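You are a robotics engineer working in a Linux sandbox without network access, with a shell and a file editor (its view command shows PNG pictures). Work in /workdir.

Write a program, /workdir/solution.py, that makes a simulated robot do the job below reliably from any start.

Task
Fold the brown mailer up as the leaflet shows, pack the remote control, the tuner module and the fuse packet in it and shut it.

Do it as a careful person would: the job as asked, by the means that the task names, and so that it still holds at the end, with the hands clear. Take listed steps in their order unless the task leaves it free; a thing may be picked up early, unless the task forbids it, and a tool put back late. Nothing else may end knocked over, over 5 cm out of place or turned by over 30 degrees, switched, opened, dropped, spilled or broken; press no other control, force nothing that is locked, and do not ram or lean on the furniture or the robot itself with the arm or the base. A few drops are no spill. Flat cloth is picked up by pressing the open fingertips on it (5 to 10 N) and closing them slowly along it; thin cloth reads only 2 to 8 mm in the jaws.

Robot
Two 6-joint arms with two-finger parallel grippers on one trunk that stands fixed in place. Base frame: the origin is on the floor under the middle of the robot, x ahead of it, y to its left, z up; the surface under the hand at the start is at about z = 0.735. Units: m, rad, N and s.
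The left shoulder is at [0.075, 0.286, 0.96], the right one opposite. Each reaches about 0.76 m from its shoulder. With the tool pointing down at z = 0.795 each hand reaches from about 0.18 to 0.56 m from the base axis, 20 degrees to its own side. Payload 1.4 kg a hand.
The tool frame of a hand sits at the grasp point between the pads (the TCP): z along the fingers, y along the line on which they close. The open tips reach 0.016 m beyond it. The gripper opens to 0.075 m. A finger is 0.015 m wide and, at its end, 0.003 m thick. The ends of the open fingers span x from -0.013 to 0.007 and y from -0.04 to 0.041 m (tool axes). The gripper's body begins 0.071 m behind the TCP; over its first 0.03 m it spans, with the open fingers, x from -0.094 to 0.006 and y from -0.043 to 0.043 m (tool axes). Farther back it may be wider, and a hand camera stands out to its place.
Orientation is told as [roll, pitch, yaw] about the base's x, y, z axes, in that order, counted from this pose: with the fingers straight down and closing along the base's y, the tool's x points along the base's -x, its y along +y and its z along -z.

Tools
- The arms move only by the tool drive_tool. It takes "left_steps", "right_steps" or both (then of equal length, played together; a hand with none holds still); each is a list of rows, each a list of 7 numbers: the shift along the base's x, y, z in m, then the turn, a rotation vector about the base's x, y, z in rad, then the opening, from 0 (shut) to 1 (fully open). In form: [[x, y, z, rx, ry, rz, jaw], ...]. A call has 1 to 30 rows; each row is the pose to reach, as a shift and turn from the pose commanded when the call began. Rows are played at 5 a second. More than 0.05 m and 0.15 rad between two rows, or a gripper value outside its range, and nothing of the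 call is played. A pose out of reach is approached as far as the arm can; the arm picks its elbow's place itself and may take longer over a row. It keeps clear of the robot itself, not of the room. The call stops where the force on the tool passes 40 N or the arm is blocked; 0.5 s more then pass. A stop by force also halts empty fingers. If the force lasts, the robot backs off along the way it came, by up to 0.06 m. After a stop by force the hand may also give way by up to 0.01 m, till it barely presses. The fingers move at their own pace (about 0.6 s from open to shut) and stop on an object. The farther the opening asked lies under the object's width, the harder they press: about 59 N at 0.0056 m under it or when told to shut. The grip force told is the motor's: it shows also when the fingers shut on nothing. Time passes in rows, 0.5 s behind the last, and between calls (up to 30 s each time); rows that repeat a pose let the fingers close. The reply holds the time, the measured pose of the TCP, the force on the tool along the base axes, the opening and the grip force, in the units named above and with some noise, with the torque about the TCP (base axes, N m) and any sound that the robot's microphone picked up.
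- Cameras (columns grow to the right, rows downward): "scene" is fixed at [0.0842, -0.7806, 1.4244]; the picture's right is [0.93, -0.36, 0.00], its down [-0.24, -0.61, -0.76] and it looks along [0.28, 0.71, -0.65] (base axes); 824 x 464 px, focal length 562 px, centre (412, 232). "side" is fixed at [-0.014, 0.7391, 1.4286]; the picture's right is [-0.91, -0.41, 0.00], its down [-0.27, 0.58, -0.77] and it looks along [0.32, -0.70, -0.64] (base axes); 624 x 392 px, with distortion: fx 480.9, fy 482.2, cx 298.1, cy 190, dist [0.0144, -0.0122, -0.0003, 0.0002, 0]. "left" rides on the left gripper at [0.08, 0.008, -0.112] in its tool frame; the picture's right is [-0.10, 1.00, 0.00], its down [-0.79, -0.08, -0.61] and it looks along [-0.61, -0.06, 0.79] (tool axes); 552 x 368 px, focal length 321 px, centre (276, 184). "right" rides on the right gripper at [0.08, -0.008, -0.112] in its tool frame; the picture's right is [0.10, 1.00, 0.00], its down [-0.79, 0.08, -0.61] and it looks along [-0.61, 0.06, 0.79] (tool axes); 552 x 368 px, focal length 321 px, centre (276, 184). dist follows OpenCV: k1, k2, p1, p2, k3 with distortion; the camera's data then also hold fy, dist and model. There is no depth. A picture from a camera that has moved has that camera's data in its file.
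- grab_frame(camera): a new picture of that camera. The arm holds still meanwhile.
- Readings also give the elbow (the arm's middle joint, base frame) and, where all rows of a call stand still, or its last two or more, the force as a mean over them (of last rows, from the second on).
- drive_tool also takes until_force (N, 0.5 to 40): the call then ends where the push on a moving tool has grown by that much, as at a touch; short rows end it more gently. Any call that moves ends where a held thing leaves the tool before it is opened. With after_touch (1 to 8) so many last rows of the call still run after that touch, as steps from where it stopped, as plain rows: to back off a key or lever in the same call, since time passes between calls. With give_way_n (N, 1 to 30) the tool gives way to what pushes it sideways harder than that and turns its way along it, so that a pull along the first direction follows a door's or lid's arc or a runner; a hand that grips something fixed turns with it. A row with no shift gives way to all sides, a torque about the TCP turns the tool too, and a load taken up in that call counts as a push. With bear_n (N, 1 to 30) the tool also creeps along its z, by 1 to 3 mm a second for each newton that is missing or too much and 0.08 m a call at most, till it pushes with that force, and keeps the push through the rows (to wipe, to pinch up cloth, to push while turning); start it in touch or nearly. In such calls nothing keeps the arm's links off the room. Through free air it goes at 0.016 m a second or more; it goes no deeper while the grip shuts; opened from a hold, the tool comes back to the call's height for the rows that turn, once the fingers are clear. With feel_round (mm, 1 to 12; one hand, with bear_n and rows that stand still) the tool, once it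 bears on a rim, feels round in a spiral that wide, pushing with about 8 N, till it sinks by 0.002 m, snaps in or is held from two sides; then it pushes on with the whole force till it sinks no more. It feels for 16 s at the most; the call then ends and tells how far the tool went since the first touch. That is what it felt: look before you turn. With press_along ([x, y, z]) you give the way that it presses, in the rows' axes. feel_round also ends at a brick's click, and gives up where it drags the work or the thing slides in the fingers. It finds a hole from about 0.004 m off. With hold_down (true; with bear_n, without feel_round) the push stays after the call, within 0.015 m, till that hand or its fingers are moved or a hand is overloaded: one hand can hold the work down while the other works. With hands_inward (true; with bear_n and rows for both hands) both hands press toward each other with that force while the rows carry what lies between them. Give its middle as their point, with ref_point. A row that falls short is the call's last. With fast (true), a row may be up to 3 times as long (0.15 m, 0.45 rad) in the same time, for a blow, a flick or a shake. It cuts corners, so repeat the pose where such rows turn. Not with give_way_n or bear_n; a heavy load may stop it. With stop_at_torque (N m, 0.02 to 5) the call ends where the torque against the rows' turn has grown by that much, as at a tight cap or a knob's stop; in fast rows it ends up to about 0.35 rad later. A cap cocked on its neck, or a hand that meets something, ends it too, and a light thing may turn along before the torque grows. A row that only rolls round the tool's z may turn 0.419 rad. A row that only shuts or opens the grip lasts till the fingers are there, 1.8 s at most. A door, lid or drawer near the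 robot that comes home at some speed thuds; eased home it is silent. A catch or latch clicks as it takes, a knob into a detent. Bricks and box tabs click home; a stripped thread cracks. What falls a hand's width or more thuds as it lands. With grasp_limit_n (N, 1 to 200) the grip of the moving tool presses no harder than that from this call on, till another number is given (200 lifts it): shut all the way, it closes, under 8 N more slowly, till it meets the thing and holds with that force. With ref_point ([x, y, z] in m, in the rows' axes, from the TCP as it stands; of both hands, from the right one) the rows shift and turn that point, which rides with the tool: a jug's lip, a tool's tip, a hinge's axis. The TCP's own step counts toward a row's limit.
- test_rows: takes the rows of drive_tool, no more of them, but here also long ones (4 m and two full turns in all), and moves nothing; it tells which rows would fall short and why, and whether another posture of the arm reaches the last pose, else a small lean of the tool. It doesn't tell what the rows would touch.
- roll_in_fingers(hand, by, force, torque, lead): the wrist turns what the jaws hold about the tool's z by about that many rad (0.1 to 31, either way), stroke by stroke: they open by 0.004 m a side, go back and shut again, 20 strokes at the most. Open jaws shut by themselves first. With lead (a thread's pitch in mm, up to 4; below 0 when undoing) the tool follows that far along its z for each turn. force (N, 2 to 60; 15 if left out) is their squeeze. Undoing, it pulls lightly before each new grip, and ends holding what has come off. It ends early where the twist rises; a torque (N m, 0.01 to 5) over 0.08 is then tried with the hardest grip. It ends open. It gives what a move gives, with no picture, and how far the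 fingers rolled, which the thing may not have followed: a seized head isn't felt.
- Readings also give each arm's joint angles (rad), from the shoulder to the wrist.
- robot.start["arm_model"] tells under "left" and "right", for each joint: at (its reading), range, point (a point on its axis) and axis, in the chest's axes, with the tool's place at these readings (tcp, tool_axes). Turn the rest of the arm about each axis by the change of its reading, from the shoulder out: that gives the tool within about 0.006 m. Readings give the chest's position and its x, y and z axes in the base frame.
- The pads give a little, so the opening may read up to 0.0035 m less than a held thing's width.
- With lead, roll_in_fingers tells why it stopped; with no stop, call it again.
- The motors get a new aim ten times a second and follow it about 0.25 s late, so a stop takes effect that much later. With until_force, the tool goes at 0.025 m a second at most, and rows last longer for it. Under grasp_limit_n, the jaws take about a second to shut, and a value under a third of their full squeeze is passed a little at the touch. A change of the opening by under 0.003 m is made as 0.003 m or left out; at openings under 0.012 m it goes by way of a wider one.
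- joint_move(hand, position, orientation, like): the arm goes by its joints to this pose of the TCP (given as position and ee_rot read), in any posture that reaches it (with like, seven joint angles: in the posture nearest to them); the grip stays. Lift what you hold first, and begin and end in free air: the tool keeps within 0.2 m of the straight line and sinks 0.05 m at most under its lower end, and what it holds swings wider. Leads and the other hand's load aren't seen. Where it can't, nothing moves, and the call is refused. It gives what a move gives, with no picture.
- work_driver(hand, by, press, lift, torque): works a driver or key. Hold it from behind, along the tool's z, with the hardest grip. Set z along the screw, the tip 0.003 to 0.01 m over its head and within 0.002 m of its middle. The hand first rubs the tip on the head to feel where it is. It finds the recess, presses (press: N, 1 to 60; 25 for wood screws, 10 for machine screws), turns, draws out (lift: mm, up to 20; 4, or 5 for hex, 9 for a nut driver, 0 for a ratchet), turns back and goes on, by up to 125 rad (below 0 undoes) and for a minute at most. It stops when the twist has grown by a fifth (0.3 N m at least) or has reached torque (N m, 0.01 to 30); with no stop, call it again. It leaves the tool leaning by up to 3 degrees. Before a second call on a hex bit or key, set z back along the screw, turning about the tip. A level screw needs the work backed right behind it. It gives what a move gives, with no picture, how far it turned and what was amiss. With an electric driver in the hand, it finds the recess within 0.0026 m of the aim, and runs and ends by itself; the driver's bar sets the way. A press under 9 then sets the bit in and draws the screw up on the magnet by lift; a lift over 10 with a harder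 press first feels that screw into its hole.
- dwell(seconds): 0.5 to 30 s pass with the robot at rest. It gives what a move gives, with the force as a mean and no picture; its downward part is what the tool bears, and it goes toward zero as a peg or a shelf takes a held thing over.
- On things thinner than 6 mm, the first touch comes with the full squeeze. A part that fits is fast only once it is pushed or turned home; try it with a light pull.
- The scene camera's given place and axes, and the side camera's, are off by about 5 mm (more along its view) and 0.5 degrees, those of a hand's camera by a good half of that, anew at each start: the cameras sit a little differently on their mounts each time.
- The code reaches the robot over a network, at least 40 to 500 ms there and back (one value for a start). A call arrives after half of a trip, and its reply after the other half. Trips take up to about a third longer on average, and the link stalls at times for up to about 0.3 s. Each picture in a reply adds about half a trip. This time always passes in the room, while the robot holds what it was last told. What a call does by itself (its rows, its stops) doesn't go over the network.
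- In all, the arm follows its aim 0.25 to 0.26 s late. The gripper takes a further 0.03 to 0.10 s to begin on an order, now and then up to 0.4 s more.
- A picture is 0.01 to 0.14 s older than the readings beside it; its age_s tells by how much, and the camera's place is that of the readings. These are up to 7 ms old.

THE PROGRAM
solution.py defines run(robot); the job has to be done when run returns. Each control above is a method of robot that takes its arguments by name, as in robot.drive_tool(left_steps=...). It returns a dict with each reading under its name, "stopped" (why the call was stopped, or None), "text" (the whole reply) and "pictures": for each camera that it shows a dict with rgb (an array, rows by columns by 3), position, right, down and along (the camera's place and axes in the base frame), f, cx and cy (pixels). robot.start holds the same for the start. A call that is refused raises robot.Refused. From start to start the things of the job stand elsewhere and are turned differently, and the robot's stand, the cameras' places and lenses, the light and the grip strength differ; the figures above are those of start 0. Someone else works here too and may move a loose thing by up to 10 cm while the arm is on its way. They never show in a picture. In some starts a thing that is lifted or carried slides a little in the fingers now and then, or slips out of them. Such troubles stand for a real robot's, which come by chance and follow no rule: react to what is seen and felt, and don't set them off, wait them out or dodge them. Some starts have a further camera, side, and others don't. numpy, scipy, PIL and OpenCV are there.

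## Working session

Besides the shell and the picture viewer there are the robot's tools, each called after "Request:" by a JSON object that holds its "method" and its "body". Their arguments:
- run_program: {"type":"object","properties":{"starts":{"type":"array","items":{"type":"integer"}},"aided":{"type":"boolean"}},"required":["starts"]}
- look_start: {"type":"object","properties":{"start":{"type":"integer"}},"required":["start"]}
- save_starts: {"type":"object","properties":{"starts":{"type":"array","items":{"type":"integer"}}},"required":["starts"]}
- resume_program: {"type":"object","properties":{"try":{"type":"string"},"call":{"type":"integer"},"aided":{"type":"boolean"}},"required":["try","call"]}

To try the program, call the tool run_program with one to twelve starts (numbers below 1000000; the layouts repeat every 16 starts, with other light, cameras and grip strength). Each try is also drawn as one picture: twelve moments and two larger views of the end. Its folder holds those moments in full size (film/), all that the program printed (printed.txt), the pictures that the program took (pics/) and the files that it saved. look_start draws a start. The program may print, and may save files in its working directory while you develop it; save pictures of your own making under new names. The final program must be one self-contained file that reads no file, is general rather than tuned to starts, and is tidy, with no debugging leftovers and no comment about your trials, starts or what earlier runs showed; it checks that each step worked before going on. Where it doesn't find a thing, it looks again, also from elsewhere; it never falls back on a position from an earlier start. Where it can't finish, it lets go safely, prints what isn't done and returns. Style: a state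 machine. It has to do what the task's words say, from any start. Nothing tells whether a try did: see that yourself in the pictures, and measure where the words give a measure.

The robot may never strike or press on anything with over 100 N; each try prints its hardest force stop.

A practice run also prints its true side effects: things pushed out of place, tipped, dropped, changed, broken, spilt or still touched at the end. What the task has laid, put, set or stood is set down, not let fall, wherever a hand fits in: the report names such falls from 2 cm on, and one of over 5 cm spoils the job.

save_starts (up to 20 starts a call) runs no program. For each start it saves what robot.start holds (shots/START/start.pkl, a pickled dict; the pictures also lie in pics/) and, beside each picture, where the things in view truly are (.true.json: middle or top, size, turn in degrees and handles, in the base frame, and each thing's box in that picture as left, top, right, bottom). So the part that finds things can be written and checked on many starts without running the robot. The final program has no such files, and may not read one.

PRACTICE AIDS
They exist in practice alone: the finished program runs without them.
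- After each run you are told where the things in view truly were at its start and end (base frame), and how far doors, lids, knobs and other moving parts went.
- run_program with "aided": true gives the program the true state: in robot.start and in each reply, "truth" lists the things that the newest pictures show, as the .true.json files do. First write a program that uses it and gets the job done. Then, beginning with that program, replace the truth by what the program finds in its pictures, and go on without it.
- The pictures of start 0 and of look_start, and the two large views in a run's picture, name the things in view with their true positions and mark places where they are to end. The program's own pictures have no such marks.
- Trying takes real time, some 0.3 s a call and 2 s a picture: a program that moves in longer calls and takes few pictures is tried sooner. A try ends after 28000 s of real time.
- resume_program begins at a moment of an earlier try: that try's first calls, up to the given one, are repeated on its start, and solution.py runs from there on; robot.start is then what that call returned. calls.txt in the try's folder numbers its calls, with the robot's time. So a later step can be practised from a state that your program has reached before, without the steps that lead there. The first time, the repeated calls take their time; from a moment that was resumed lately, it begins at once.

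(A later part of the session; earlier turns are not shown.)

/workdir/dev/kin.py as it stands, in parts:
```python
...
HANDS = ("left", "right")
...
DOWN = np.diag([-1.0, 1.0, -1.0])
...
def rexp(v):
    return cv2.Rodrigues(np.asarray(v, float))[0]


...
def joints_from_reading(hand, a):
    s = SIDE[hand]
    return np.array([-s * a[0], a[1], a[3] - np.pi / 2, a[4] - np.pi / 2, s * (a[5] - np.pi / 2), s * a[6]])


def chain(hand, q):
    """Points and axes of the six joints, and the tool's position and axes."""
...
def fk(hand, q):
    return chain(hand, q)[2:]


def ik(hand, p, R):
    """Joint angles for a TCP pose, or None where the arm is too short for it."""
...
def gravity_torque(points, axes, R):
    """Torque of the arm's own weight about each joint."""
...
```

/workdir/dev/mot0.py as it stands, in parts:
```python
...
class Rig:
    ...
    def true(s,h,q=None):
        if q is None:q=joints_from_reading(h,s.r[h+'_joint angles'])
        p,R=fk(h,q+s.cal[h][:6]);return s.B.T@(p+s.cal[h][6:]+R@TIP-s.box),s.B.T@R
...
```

View /workdir/start0/pics/000_scene.png

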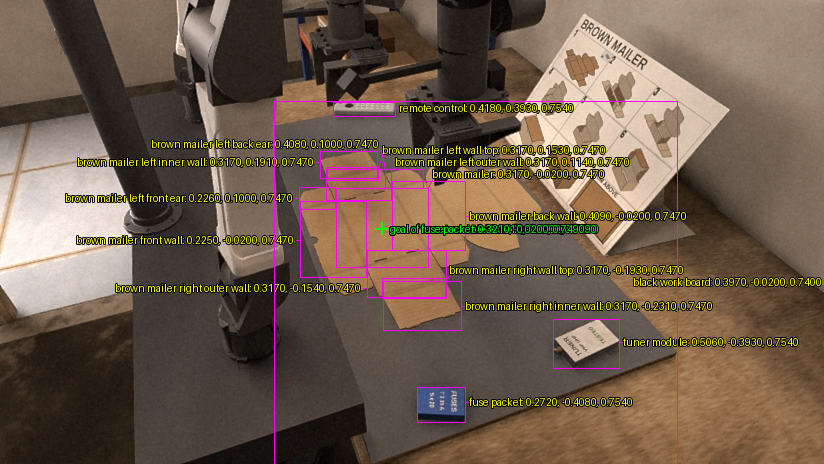

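```bash
cd /workdir; ls start0/pics runs/007_start0 runs/007_start0/film shots/0 shots/0/pics; cat runs/007_start*/log.txt | head -150; python3 -c "
import json
d=json.load(open('shots/0/pics/000_scene.true.json'))
for t in d['things']: print(t)
print([k for k in d])
"
```

```text
runs/007_start0:
calls.txt
film
film.png
log.pkl
log.txt
pics
printed.txt
solution.py

runs/007_start0/film:
00_0s.png
01_7s.png
02_7s.png
03_14s.png
04_20s.png
05_26s.png
06_26s.png
07_26s.png
08_32s.png
09_35s.png
10_35s.png
11_35s.png

shots/0:
pics
start.pkl

shots/0/pics:
000_left.json
000_left.png
000_left.true.json
000_right.json
000_right.png
000_right.true.json
000_scene.json
000_scene.png
000_scene.true.json
000_side.json
000_side.png
000_side.true.json

start0/pics:
000_left.json
000_left.png
000_right.json
000_right.png
000_scene.json
000_scene.png
000_side.json
000_side.png
14 ['(-3,3,1,-1,2,-1)', '(-1,0,-0,-1,2,1)']
18 trouble the right hand does not reach
18 wing lift (53,-144,120) (52,-146,118) F (-2,-1,0) (317,-20,747) 0 
20 wing off (190,-169,15) (183,-169,10) F (0,-0,1) (317,-20,747) 0 
20 trouble the right hand does not reach
20 under (190,-169,15) (184,-168,10) F (0,-0,1) (317,-20,747) 0 
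23 up (190,-115,25) (189,-115,23) F (-4,-2,1) (317,-20,747) 0 
24 in (187,-97,40) (186,-96,37) F (0,-0,-1) (317,-20,747) 0 
26 in (185,-67,50) (185,-70,47) F (-6,-3,0) (317,-20,747) 0 
31 back60 (92,-60,48) (90,-62,43) F (3,0,-2) (317,-20,747) 0 
32 back90 (64,-60,60) (63,-61,57) F (3,-1,-1) (317,-21,747) 0 
33 back130 (25,-60,51) (20,-61,48) F (2,-1,-2) (317,-21,747) 0 
35 off (110,-60,40) (109,-60,39) F (-4,-0,1) (317,-21,747) 0 
16 ['(-2,1,1,-4,-3,-1)', '(-0,-1,-4,-0,3,-2)']
27 ear lift (85,-129,40) (84,-132,35) F (-2,-5,2) (361,-5,747) 1 rbe=44
29 ear off (85,-166,15) (78,-171,6) F (2,0,0) (361,-5,747) 1 rbe=18
34 ear150 (85,-63,24) (82,-65,20) F (-3,-2,2) (361,-5,747) 1 rbe=146
36 off (85,-141,56) (86,-142,56) F (-1,1,-0) (361,-5,747) 1 rbe=75
39 ear178 (85,-56,6) (81,-58,6) F (-4,-3,4) (361,-5,747) 1 rbe=172
42 off (85,-131,63) (88,-131,62) F (0,-1,-0) (361,-5,747) 1 rbe=92
45 ear178 (85,-56,6) (83,-58,3) F (-3,-0,11) (361,-5,747) 1 rbe=172
48 off (85,-131,63) (89,-132,65) F (0,-0,-1) (361,-5,747) 1 rbe=98
56 later (85,-131,63) (88,-132,67) F (-0,-1,-1) (361,-5,747) 1 rbe=98
15 ['(0,-2,-1,-3,-3,1)', '(-2,1,5,-6,-1,-0)']
24 front lift (-103,-40,55) (-78,-35,49) F (-1,-1,-1) (377,-22,747) 3 lwt=1 fw=1
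25 front off (-147,-40,15) (-152,-46,15) F (-0,-1,2) (377,-22,747) 3 lwt=1 fw=1
27 ! None ["right hand out of reach, approached as far as the arm can: row 5 (row 5: the arm would meet the robot's body; short by 0.002 m and 0.087 rad)"]
27 trouble a move was cut short
27 front90 (-146,-43,8) (-146,-43,8) F (1,2,-2) (377,-22,747) 3 lwt=1 fw=1
30 off (-135,-40,46) (-129,-34,53) F (1,2,0) (377,-22,747) 3 lwt=1 fw=1
31 ! None ["right hand out of reach, approached as far as the arm can: row 2 (row 2: the arm would meet the robot's body; short by 0.01 m and 0.052 rad)"]
31 trouble a move was cut short
31 front135 (-132,-38,44) (-132,-38,44) F (1,1,-0) (377,-22,747) 3 lwt=1 fw=1
34 off (-120,-40,66) (-118,-39,66) F (1,2,-0) (377,-22,747) 3 lwt=1 fw=1
35 ! None ["right hand out of reach, approached as far as the arm can: row 2 (row 2: the arm would meet the robot's body; short by 0.007 m and 0.122 rad)"]
35 trouble a move was cut short
35 front178 (-122,-46,55) (-122,-46,55) F (0,-0,1) (377,-22,747) 3 lwt=1 fw=1
38 off (-101,-40,80) (-99,-38,79) F (1,0,-1) (377,-23,747) 3 lwt=1 fw=1
17 ['(-4,-2,1,-2,2,0)', '(0,-0,-0,-1,1,-1)']
29 inner lift (-0,-210,63) (-5,-213,59) F (-1,-3,1) (361,-2,747) -1 riw=36 rwt=23
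31 inner off (0,-264,15) (-7,-266,12) F (-0,1,2) (361,-2,747) -1 riw=14 rwt=7
37 inner90 (0,-176,61) (-1,-180,58) F (2,-4,-1) (361,-3,747) -1 riw=38 rwt=28 row=16
39 off (-0,-252,47) (3,-253,43) F (-0,1,-2) (361,-3,747) -1 riw=17 rwt=10 row=4
41 ! stopped in row 7 (right hand): the force on the tool passed its limit at 40 N (the readings are from after the stop); the commanded pose is now the measured one []
41 trouble a move was cut short
41 outer90 (1,-224,-4) (1,-224,-4) F (-0,1,1) (367,19,747) -1 riw=10 rwt=7 row=2
45 off (-0,-178,47) (-0,-175,45) F (0,0,-2) (367,23,747) -2 riw=19 rwt=13 row=24
48 outer120 (0,-71,55) (-4,-73,52) F (-2,-4,4) (377,75,747) -5 rwt=11 riw=14 row=46
51 off (0,-168,60) (1,-163,60) F (1,0,-2) (378,75,747) -5 riw=14 rwt=10 row=20
15 ['(-5,1,-1,1,-2,2)', '(-4,3,0,-2,2,1)']
22 ! None ["right hand out of reach, approached as far as the arm can: row 16 (row 16: the arm would meet the robot's body; short by 0.011 m and 0.017 rad)"]
22 trouble a move was cut short
22 front back-edge lift (-140,-40,25) (-140,-40,25) F (1,0,1) (417,-20,747) 0 lwt=1
24 ! None ["right hand out of reach, approached as far as the arm can: row 4 (row 4: the arm would meet the robot's body; short by 0.003 m and 0.0 rad)"]
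24 trouble a move was cut short
24 front back-edge off (-139,-45,26) (-139,-45,26) F (-0,-0,1) (417,-20,747) 0 lwt=1
26 unhold (0,200,80) (5,198,82) F (0,-1,-2) (417,-20,747) 0 lwt=1
26 ! None ["right hand out of reach, approached as far as the arm can: row 1 (row 1: the arm would meet the robot's body; short by 0.003 m and 0.087 rad)"]
26 trouble a move was cut short
26 front90 (-137,-43,26) (-137,-43,26) F (0,0,1) (417,-20,747) 0 lwt=1
29 off (-135,-40,46) (-139,-45,38) F (3,2,-0) (417,-20,747) 0 lwt=1
31 ! None ["right hand out of reach, approached as far as the arm can: row 6 (row 6: the arm would meet the robot's body; short by 0.004 m and 0.035 rad)"]
31 trouble a move was cut short
31 front135 (-136,-42,31) (-136,-42,31) F (0,-1,2) (417,-20,747) 0 lwt=1
33 off (-120,-40,66) (-120,-41,58) F (1,2,-1) (417,-20,747) 0 lwt=1
39 front178 (2,-40,7) (1,-40,3) F (-5,-2,6) (417,-20,747) 0 lwt=1
42 off (-101,-40,80) (-100,-37,73) F (1,2,-2) (417,-20,747) 0 lwt=1
15 ['(-1,-2,-1,-1,2,-1)', '(-1,-1,-2,5,4,-1)']
27 wing lift (95,-129,40) (94,-133,35) F (0,-5,1) (312,-45,747) -1 lwt=1 rbe=43
28 wing off (95,-166,15) (92,-166,14) F (-0,0,0) (312,-45,747) -1 lwt=1 rbe=17
32 under (95,-128,3) (94,-130,1) F (2,-2,-2) (312,-45,747) -1 lwt=1 rbe=23
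34 up (95,-123,25) (94,-125,23) F (2,-2,-2) (312,-45,754) -1 lwt=2 rbe=31 low=1 lbe=1
35 in (92,-105,28) (93,-110,25) F (2,-4,-2) (312,-45,755) -1 rbe=45 lwt=2 low=2 lfe=1 lbe=1
37 in (90,-75,30) (92,-95,17) F (2,-9,-1) (313,-45,757) -1 rbe=51 lwt=3 low=3 row=-1 lfe=2 lbe=2
39 back60 (92,-60,48) (106,-81,32) F (3,-3,-2) (326,-45,771) 3 lwt=5 rbe=48 low=6 row=-1 bw=1 lfe=3 lbe=3
40 back90 (65,-60,60) (76,-67,53) F (6,-4,-1) (317,-39,791) 0 lwt=11 low=7 rbe=42 row=-4 lfe=2 lbe=2
41 back130 (25,-60,51) (50,-69,48) F (5,-7,-0) (302,-38,788) -5 lwt=8 low=10 rbe=43 row=-5 bw=3 lfe=6 lbe=6
43 off (110,-60,40) (111,-65,36) F (-3,-0,2) (337,-47,784) 7 lwt=8 liw=1 low=6 rbe=43 row=-1 lfe=2 lbe=2 rlw=-1
13 ['(2,-2,-3,-6,5,-0)', '(-0,-0,-2,-4,-1,2)']
24 ear -20 lift (-85,-114,49) (-90,-118,45) F (-3,-5,2) (410,-27,747) -1 lwt=1 rfe=61
26 ear -20 off (-85,-166,15) (-91,-169,14) F (-0,0,1) (410,-27,747) -1 lwt=1 rfe=27
31 ear -12 3N lift (85,-122,45) (83,-125,41) F (-4,-5,2) (411,-27,747) -1 lwt=2 rbe=54 lfe=1 lbe=1
32 ear -12 3N off (85,-166,15) (79,-171,15) F (3,1,-1) (411,-27,747) -1 lwt=2 rbe=24 lfe=1 lbe=1
34 unhold (-0,200,80) (5,199,82) F (0,-1,-2) (411,-26,748) -1 rbe=24 lwt=1 lbe=1 lfe=1
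38 press (0,0,3) (-18,-14,7) F (-1,-1,16) (410,-22,747) -1 rfe=27 rbe=23 lfe=1
40 drag (-70,20,3) (-42,4,9) F (6,-2,6) (406,-19,747) -1 rfe=27 lfe=1 lbe=1
42 up (-70,20,100) (-63,19,101) F (1,0,-1) (405,-19,747) -2 lbe=1 lfe=1 rfe=27
12 ['(1,1,-3,1,2,-1)', '(-6,3,5,1,0,-1)']
23 ear lift (-85,-129,40) (-89,-129,36) F (-0,-4,0) (360,5,747) 0 rfe=48
25 ear off (-85,-166,15) (-90,-170,13) F (-1,1,1) (360,5,747) 0 rfe=20
29 ear90 (-85,-98,40) (-86,-100,38) F (-0,-2,-2) (360,5,747) 0 rfe=82
31 off (-85,-157,36) (-80,-157,37) F (-1,-0,-1) (360,5,747) 0 rfe=40
33 ear90 (-85,-98,40) (-87,-100,39) F (0,0,-2) (360,5,747) 0 rfe=82
35 off (-85,-157,36) (-79,-157,37) F (-0,0,-2) (360,5,747) 0 rfe=42
37 ear90 (-85,-98,40) (-87,-102,38) F (-1,-2,-2) (360,5,747) 0 rfe=82
46 held (-85,-98,40) (-85,-100,40) F (1,-1,-1) (361,5,747) 0 rfe=83
48 off (-85,-157,36) (-80,-157,36) F (-1,0,-2) (361,5,747) 0 rfe=47
50 ear135 (-85,-70,31) (-85,-72,31) F (-1,-2,2) (361,5,747) 0 rfe=123
52 off (-85,-145,52) (-80,-146,53) F (-1,0,-1) (361,5,747) 0 rfe=62
{'name': 'brown mailer', 'centre': [0.317, -0.02, 0.747], 'size': [0.196, 0.113, 0.003], 'yaw': -90.0, 'tilt': 0, 'foot_top_z': [0.746, 0.749], 'box': [336, 188, 428, 267]}
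{'name': 'remote control', 'centre': [0.418, 0.393, 0.754], 'size': [0.042, 0.146, 0.016], 'yaw': 67.0, 'tilt': 0, 'foot_top_z': [0.746, 0.762], 'box': [333, 102, 395, 116]}
{'name': 'brown mailer inside', 'top': [0.321, -0.02, 0.749], 'size': [0.152, 0.086], 'yaw': -90.0}
{'name': 'tuner module', 'centre': [0.506, -0.393, 0.754], 'size': [0.046, 0.092, 0.016], 'yaw': 96.0, 'tilt': 0, 'foot_top_z': [0.746, 0.762], 'box': [553, 319, 619, 368]}
{'name': 'fuse packet', 'centre': [0.272, -0.408, 0.754], 'size': [0.04, 0.062, 0.016], 'yaw': -114.0, 'tilt': 0, 'foot_top_z': [0.746, 0.762], 'box': [417, 387, 465, 422]}
{'name': 'brown mailer left front ear', 'centre': [0.226, 0.1, 0.747], 'handles': [[0.23, 0.119, 0.747]], 'moves': 'turns', 'axis': [1.0, 0.0, 0.0], 'pivot': [0.224, 0.075, 0.747], 'now': -0.0, 'shut_open': [90.0, 0.0], 'box': [299, 187, 335, 209]}
{'name': 'brown mailer left outer wall', 'centre': [0.317, 0.114, 0.747], 'moves': 'turns', 'axis': [1.0, 0.0, 0.0], 'pivot': [0.317, 0.078, 0.747], 'now': 0.0, 'shut_open': [90.0, 0.0], 'box': [326, 169, 391, 200]}
{'name': 'brown mailer left wall top', 'centre': [0.317, 0.153, 0.747], 'moves': 'turns', 'axis': [1.0, 0.0, 0.0], 'pivot': [0.317, 0.149, 0.747], 'now': -0.0, 'shut_open': [90.0, 0.0], 'box': [327, 167, 378, 180]}
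{'name': 'brown mailer front wall', 'centre': [0.225, -0.02, 0.747], 'moves': 'turns', 'axis': [0.0, 1.0, 0.0], 'pivot': [0.26, -0.02, 0.747], 'now': 0.0, 'shut_open': [90.0, 0.0], 'box': [300, 201, 366, 277]}
{'name': 'brown mailer left inner wall', 'centre': [0.317, 0.191, 0.747], 'handles': [[0.317, 0.218, 0.747]], 'moves': 'turns', 'axis': [1.0, 0.0, 0.0], 'pivot': [0.317, 0.156, 0.747], 'now': -0.0, 'shut_open': [90.0, 0.0], 'box': [320, 151, 377, 178]}
{'name': 'brown mailer right inner wall', 'centre': [0.317, -0.231, 0.747], 'handles': [[0.317, -0.258, 0.747]], 'moves': 'turns', 'axis': [-1.0, 0.0, 0.0], 'pivot': [0.317, -0.196, 0.747], 'now': -0.0, 'shut_open': [90.0, 0.0], 'box': [383, 281, 461, 330]}
{'name': 'brown mailer left back ear', 'centre': [0.408, 0.1, 0.747], 'handles': [[0.404, 0.119, 0.747]], 'moves': 'turns', 'axis': [1.0, 0.0, 0.0], 'pivot': [0.41, 0.075, 0.747], 'now': 0.0, 'shut_open': [90.0, 0.0], 'box': [385, 169, 423, 188]}
{'name': 'brown mailer right wall top', 'centre': [0.317, -0.193, 0.747], 'moves': 'turns', 'axis': [-1.0, 0.0, 0.0], 'pivot': [0.317, -0.189, 0.747], 'now': -0.0, 'shut_open': [90.0, 0.0], 'box': [382, 278, 445, 298]}
{'name': 'brown mailer right outer wall', 'centre': [0.317, -0.154, 0.747], 'moves': 'turns', 'axis': [-1.0, 0.0, 0.0], 'pivot': [0.317, -0.118, 0.747], 'now': 0.0, 'shut_open': [90.0, 0.0], 'box': [367, 250, 446, 297]}
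{'name': 'black work board', 'centre': [0.397, -0.02, 0.74], 'size': [0.86, 0.47, 0.011], 'yaw': -90.0, 'tilt': 0, 'foot_top_z': [0.735, 0.746], 'box': [274, 101, 677, 464]}
{'name': 'brown mailer back wall', 'centre': [0.409, -0.02, 0.747], 'moves': 'turns', 'axis': [0.0, -1.0, 0.0], 'pivot': [0.373, -0.02, 0.747], 'now': -0.0, 'shut_open': [90.0, 0.0], 'box': [392, 181, 465, 250]}
['time_s', 'things']
```

```bash
cd /workdir/dev; cat > tr.py <<'E'
import pickle,glob,sys,numpy as np
from kin import *
np.set_printoptions(precision=0,suppress=True,linewidth=200)
def load(f):
    o=[]
    with open(f,'rb') as p:
        while 1:
            try:o.append(pickle.load(p))
            except EOFError:return o
def calls(d):
    cmd={};q={}
    for n,k,r in load(d+'/log.pkl'):
        if n in('note','grab_frame','test_rows'):continue
        new={h:joints_from_reading(h,r[h+'_joint angles']) for h in HANDS}
        if n=='joint_move': cmd[k['hand']]=(np.array(k['position']),Rot.from_euler('xyz',k['orientation']).as_matrix()@DOWN)
        if n=='drive_tool':
            for h in HANDS:
                if h+'_steps' in k:
                    p0,R0=cmd[h];P=[(p0+s[:3],rexp(s[3:6])@R0) for s in k[h+'_steps']]
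                    bad=r['stopped'] or 'out of reach' in r['text']
                    if not bad: yield h,q[h],np.array([ik(h,*cmd[h])]+[ik(h,*x) for x in P]),new[h],r
                    cmd[h]=fk(h,new[h]) if bad else P[-1]
        q=new
if __name__=='__main__':
  for d in sys.argv[1:]:
    for h,q0,C,q1,r in calls(d):
        pts,ax,p,R=chain(h,q1)
        print('%3.0f'%r['t'],h[0],'cmd-q',(C[-1]-q1)*1e3,'last',(C[-1]-C[-2])*1e3,'moved',(q1-q0)*1e3,'g',gravity_torque(pts,ax,R)[1:5]*10,'z%.0f'%((p[2]-.761)*1e3),np.array(r['left_contact_force']),np.array(r['left_position'])*1e3)
E
python3 tr.py ../runs/007_start12 ../runs/007_start0; cat ../runs/007_start12/printed.txt | tail -5
```

```text
  4 l cmd-q [  3.  29. -39. -14. -15.  22.] last [-119.   26.  -21.  -27.  -11.   42.] moved [-960.  201. -152. -228.  -93.  337.] g [72. 48.  2.  0.] z166 [-4.  1. -1.] [356. 126. 927.]
  4 r cmd-q [  5.  21. -24. -29.  16.  21.] last [ 27.  17.  -9. -25.  12.  47.] moved [ 218.  136.  -68. -192.  103.  382.] g [69. 47.  2. -1.] z168 [-4.  1. -1.] [356. 126. 927.]
  8 l cmd-q [  6.  16.  15. -35. -38.  28.] last [ 37.   8.  52. -64. -84.  63.] moved [ 273.   68.  352. -425. -565.  436.] g [70. 41.  2.  3.] z105 [0. 1. 1.] [344. 118. 866.]
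  8 r cmd-q [ -6.  18.  15. -40.  32. -32.] last [-24.   9.  47. -65.  78. -80.] moved [-178.   66.  335. -441.  532. -551.] g [68. 41.  2. -3.] z110 [0. 1. 1.] [344. 118. 866.]
 12 l cmd-q [ -8. -32.  20. -28.  27. -36.] last [-18.  -8.   3. -31.  41. -98.] moved [ -201.   -95.    28.  -350.   434. -1058.] g [70. 48.  8.  1.] z107 [ 3. -1.  0.] [436. 118. 868.]
 12 r cmd-q [  7. -28.  21. -35. -22.  33.] last [ 17.  -8.   3. -30. -41.  99.] moved [ 194.  -91.   23. -334. -445. 1070.] g [68. 48.  8. -1.] z113 [ 3. -1.  0.] [436. 118. 868.]
 15 l cmd-q [  2.  24. -28.  34.  15. -24.] last [   2.   18.  -53.  126.    0. -109.] moved [   3.  109. -317.  743.   12. -665.] g [75. 44.  1.  1.] z121 [-3.  0. -0.] [394. 156. 882.]
 15 r cmd-q [ -9.  29. -30.  36.  14.  28.] last [ -1.  20. -55. 126.   1. 109.] moved [  -7.  119. -323.  732.   17.  659.] g [74. 45.  1. -1.] z126 [-3.  0. -0.] [394. 156. 882.]
 18 l cmd-q [ 4. 57. 34.  6. 28. 16.] last [-0. 17. 10. 16. 26.  0.] moved [ 117.   99.  457. -696. -310.  232.] g [70. 32.  2.  3.] z3 [-1.  0. 12.] [364. 152. 764.]
 24 r cmd-q [ -5. -15. -22.  28.  -4.   8.] last [ -8.  11. -20.  25.   4.   8.] moved [ 423.  197.   39. -150. -115. -691.] g [82. 39. -1. -0.] z53 [-2.  0. 14.] [365. 152. 764.]
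 25 r cmd-q [ 10.  19.  19. -50.  13. -22.] last [ 27.  26.  54. -85.   3. -27.] moved [ 111.    7.  193. -105.   85. -132.] g [76. 32. -2. -1.] z18 [-1.  1. 13.] [366. 152. 764.]
 30 r cmd-q [  6.   5.   8.  50.  -0. -11.] last [ 39. -37.  17.  26.  -3. -39.] moved [ -23. -117.  -61.  129.  -20.   14.] g [65. 38.  2.  1.] z56 [-1.  1. 14.] [366. 151. 764.]
 34 r cmd-q [ -2.  -7. -13.  70.   8.  -5.] last [ 36. -39.   3.  50.  -6. -38.] moved [-28. -72.  -5.  33. -24.  23.] g [60. 39.  3.  2.] z68 [-1.  1. 13.] [366. 151. 764.]
 38 r cmd-q [ -1. -30. -28.  54.   5.  -6.] last [ 30. -42. -21.  64.  -7. -33.] moved [-48. -30. -75.  58. -16.  47.] g [61. 39.  3.  2.] z81 [-0. -0. 14.] [366. 151. 764.]
  4 l cmd-q [  9.  16.  21. -35. -30. -50.] last [  50.    4.   38.  -70.  -18. -167.] moved [ 251.   28.  190. -340.  -82. -808.] g [67. 47.  2.  0.] z167 [-0. -0.  0.] [340. 141. 928.]
  4 r cmd-q [  5.  18.  13. -39.  15.  29.] last [ 53.  16.  54. -94.  14.  66.] moved [ 267.   86.  279. -475.   80.  324.] g [66. 47.  2. -0.] z165 [-0. -0.  0.] [340. 141. 928.]
  7 l cmd-q [  5.  23.  15. -40. -39.  32.] last [ 23.   1.  60. -81. -78.  75.] moved [ 161.    3.  426. -559. -536.  492.] g [61. 41.  3.  3.] z107 [ 0. -0.  1.] [315.  97. 869.]
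  7 r cmd-q [ -6.  15.  17. -40.  36. -26.] last [-36.   9.  50. -59.  85. -53.] moved [-257.   68.  347. -412.  571. -363.] g [63. 40.  2. -3.] z106 [ 0. -0.  1.] [315.  97. 869.]
 11 l cmd-q [ -5. -34. -17. -28.  26. -22.] last [ -18.   -4.   -3.  -24.   44. -101.] moved [ -208.   -40.   -43.  -276.   468. -1098.] g [65. 48.  8.  1.] z114 [ 1.  1. -1.] [413.  95. 875.]
 11 r cmd-q [  7. -28.  20. -31. -19.  27.] last [ 19.  -8.   3. -32. -42.  96.] moved [ 215. -100.   34. -365. -447. 1049.] g [63. 47.  7. -1.] z106 [ 1.  1. -1.] [413.  95. 875.]
 14 l cmd-q [  6.  27. -25.  43. -21. -36.] last [   2.   18.  -51.  123.   -8. -108.] moved [  21.  101. -297.  719.  -47. -631.] g [70. 45.  1.  1.] z124 [-3.  1. -1.] [373. 135. 885.]
 14 r cmd-q [-11.  22. -27.  47.  15.  39.] last [ -1.  19. -52. 124.   4. 110.] moved [  -9.  117. -309.  716.   -7.  649.] g [69. 44.  0. -1.] z119 [-3.  1. -1.] [373. 135. 885.]
 18 l cmd-q [ 3. 52. 36.  9. 25. 11.] last [-0. 14. 10. 19. 25.  0.] moved [ 122.   39.  586. -776. -293.  226.] g [58. 30.  3.  2.] z4 [ 0.  0. 12.] [318. 146. 766.]
 20 r cmd-q [ -9.  21.  18. -38.  17.  21.] last [-21.  16.  37. -49.   0.  21.] moved [-171.  618. -558.   -5.   21.  164.] g [106.  42.  -1.  -1.] z10 [ 1.  1. 14.] [318. 146. 766.]
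 23 r cmd-q [  8.  26. -14.  19.  -0. -18.] last [ 18.  11. -27.  13.  -5. -18.] moved [ 110.   43. -144.   54.    0. -118.] g [110.  44.  -0.  -1.] z25 [-0.  1. 15.] [318. 146. 766.]
 24 r cmd-q [  8. -41. -16.  21. -12. -14.] last [ 12.  -5. -19.  17.  -4. -12.] moved [ 37.  -8. -52.  49.   0. -42.] g [111.  45.   0.  -1.] z41 [-0.  0. 14.] [318. 146. 766.]
 26 r cmd-q [ 11.  31. -26.  28. -18. -18.] last [ 14.  12. -32.  18.  -1. -14.] moved [  54.   40. -106.   57.  -14.  -54.] g [113.  46.   0.  -1.] z49 [ 0.  2. 15.] [318. 146. 766.]
 31 r cmd-q [  8. -36.  13. -28.  15. -20.] last [ 24. -77.  79.  -8. -16.  -9.] moved [ -277.  -224.   825.  -794.   735. -1704.] g [92. 35.  2. -4.] z42 [-0.  2. 14.] [318. 146. 766.]
 32 r cmd-q [  8. -33.  18. -32. -15. -15.] last [  9. -68. 103. -46. -21. -15.] moved [  13. -108.  145.  -56.   -2.  -26.] g [85. 34.  3. -4.] z55 [-1.  1. 15.] [318. 146. 766.]
 33 r cmd-q [  7. -37.  16. -41. -18. -12.] last [ 11. -22.  96. -88.  -3. -18.] moved [  23.  -68.  203. -148.   -3.  -38.] g [76. 30.  3. -4.] z45 [ 0.  1. 14.] [318. 146. 766.]
 35 r cmd-q [ -8.  28. -16.  18.  21.   6.] last [  -9.   67. -123.   68.    2.   15.] moved [ -45.  246. -460.  248.   16.   96.] g [97. 37.  2. -4.] z36 [-1.  2. 15.] [318. 146. 766.]
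```

```bash
cd /workdir/dev; python3 tr.py ../runs/007_start13 | tail -9 | cut -c1-60,150-; python3 tr.py ../runs/007_start7 | tail -4 ; cat > tr2.py <<'E'
from tr import *
rows=[]
for d in sorted(glob.glob('../runs/00[67]_*')):
    for h,q0,C,q1,r in calls(d):
        pts,ax,p,R=chain(h,q1)
        if p[2]<.83 or len(C)<3: continue
        g=gravity_torque(pts,ax,R)
        for j in range(6): rows.append((j,C[-1,j]-q1[j],C[-1,j]-C[-2,j],q1[j]-q0[j],g[j],hash(d+h)%100000))
A=np.array(rows)
np.set_printoptions(precision=1)
for j in range(6):
    a=A[(A[:,0]==j)&(abs(A[:,3])>.02)&(np.sign(A[:,2])==np.sign(A[:,3]))];s=np.sign(a[:,3])
    X=np.array([s,s*abs(a[:,4]),a[:,2],a[:,4]]).T
    c=np.linalg.lstsq(X,a[:,1],rcond=None)[0];e=a[:,1]-X@c
    # per-arm mean
    e2=e.copy()
    for k in set(a[:,5]):
        m=a[:,5]==k;Y=np.array([s[m]]).T;e2[m]-=Y@np.linalg.lstsq(Y,e[m],rcond=None)[0]
    print(j,len(a),c*1e3,'rms',(e.std()*1e3).round(1),(e2.std()*1e3*(len(a)/(len(a)-len(set(a[:,5]))))**.5).round(1))
E
python3 tr2.py
```

```text
 21 l cmd-q [-5. 70. 39.  1. 21. 12.] last [-0. 19. 12. 26.  [356.  62. 770.]
 28 r cmd-q [ 23. -27. -34. -15.  90. -39.] last [  9.  -6. ] z45 [-3.  3. 18.] [356.  62. 769.]
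 29 r cmd-q [ 20. -19. -28. -20.  70. -30.] last [ 12.   0. 2. 17.] [357.  62. 769.]
 31 r cmd-q [ -5.  20.   4. -25. -21.  16.] last [-32.  31. [-2.  3. 17.] [357.  62. 769.]
 37 r cmd-q [ 16. -28.  14. -25.  32. -26.] last [-0. -0. -03. 17.] [357.  62. 769.]
 39 r cmd-q [ -6. -30. -22.  48. -21.  26.] last [-40.  -3. [-3.  4. 18.] [357.  62. 769.]
 45 r cmd-q [ -7. -35. -18.  33.  -1.  13.] last [-43. -19. [-1.  1.  2.] [363.  70. 771.]
 48 r cmd-q [ 14.  20. -17. -25. -28. -15.] last [-0.  0. -01.  2.] [364.  70. 771.]
 51 r cmd-q [-14. -28. -28.  54.  -0.  28.] last [-39. -19. [ 0. -0.  2.] [364.  70. 771.]
 34 l cmd-q [  9. -20. -18.  39. -25. -21.] last [ 28. -54. -36.  79. -17. -32.] moved [ 100. -201.  -77.  299.  -11. -136.] g [74. 43.  2.  3.] z85 [ 0. -1. -2.] [415. 180. 846.]
 38 r cmd-q [  -8.   66.   38. -115.   15.   -7.] last [  0.  22.  13.  17. -17.   4.] moved [ 296. -365.  710. -591.  253. -319.] g [96. 41.  3. -0.] z10 [-1. -1. -2.] [411. 181. 846.]
 40 r cmd-q [ 33.  23.  36.  60. 107. -53.] last [ 21. -14.  26.  -7.  -2. -19.] moved [ 130. -138.  244. -248. -149. -107.] g [86. 40.  5.  1.] z15 [ 0. -0. -1.] [412. 181. 847.]
 42 r cmd-q [  4. -25. -16.  32.  16. -13.] last [ -1. -36. -45.  58.  -2.  -1.] moved [  22. -174. -150.  352.   81.  -45.] g [81. 47.  5.  0.] z108 [ 0. -2. -1.] [412. 181. 847.]
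0 89 [  7.9   0.  -63.7   0. ] rms 2.6 2.6
1 114 [ 7.8  2.4 32.8 -0.6] rms 3.9 4.0
2 113 [ 3.5  3.5 20.8 -0.5] rms 4.5 4.1
3 117 [ 24.8  22.4 131.   21.4] rms 6.8 7.1
4 96 [ 16.2 -20.  275.8 -12.3] rms 3.9 3.4
5 116 [ 16.8   0.  168.7   0. ] rms 5.6 5.9
```

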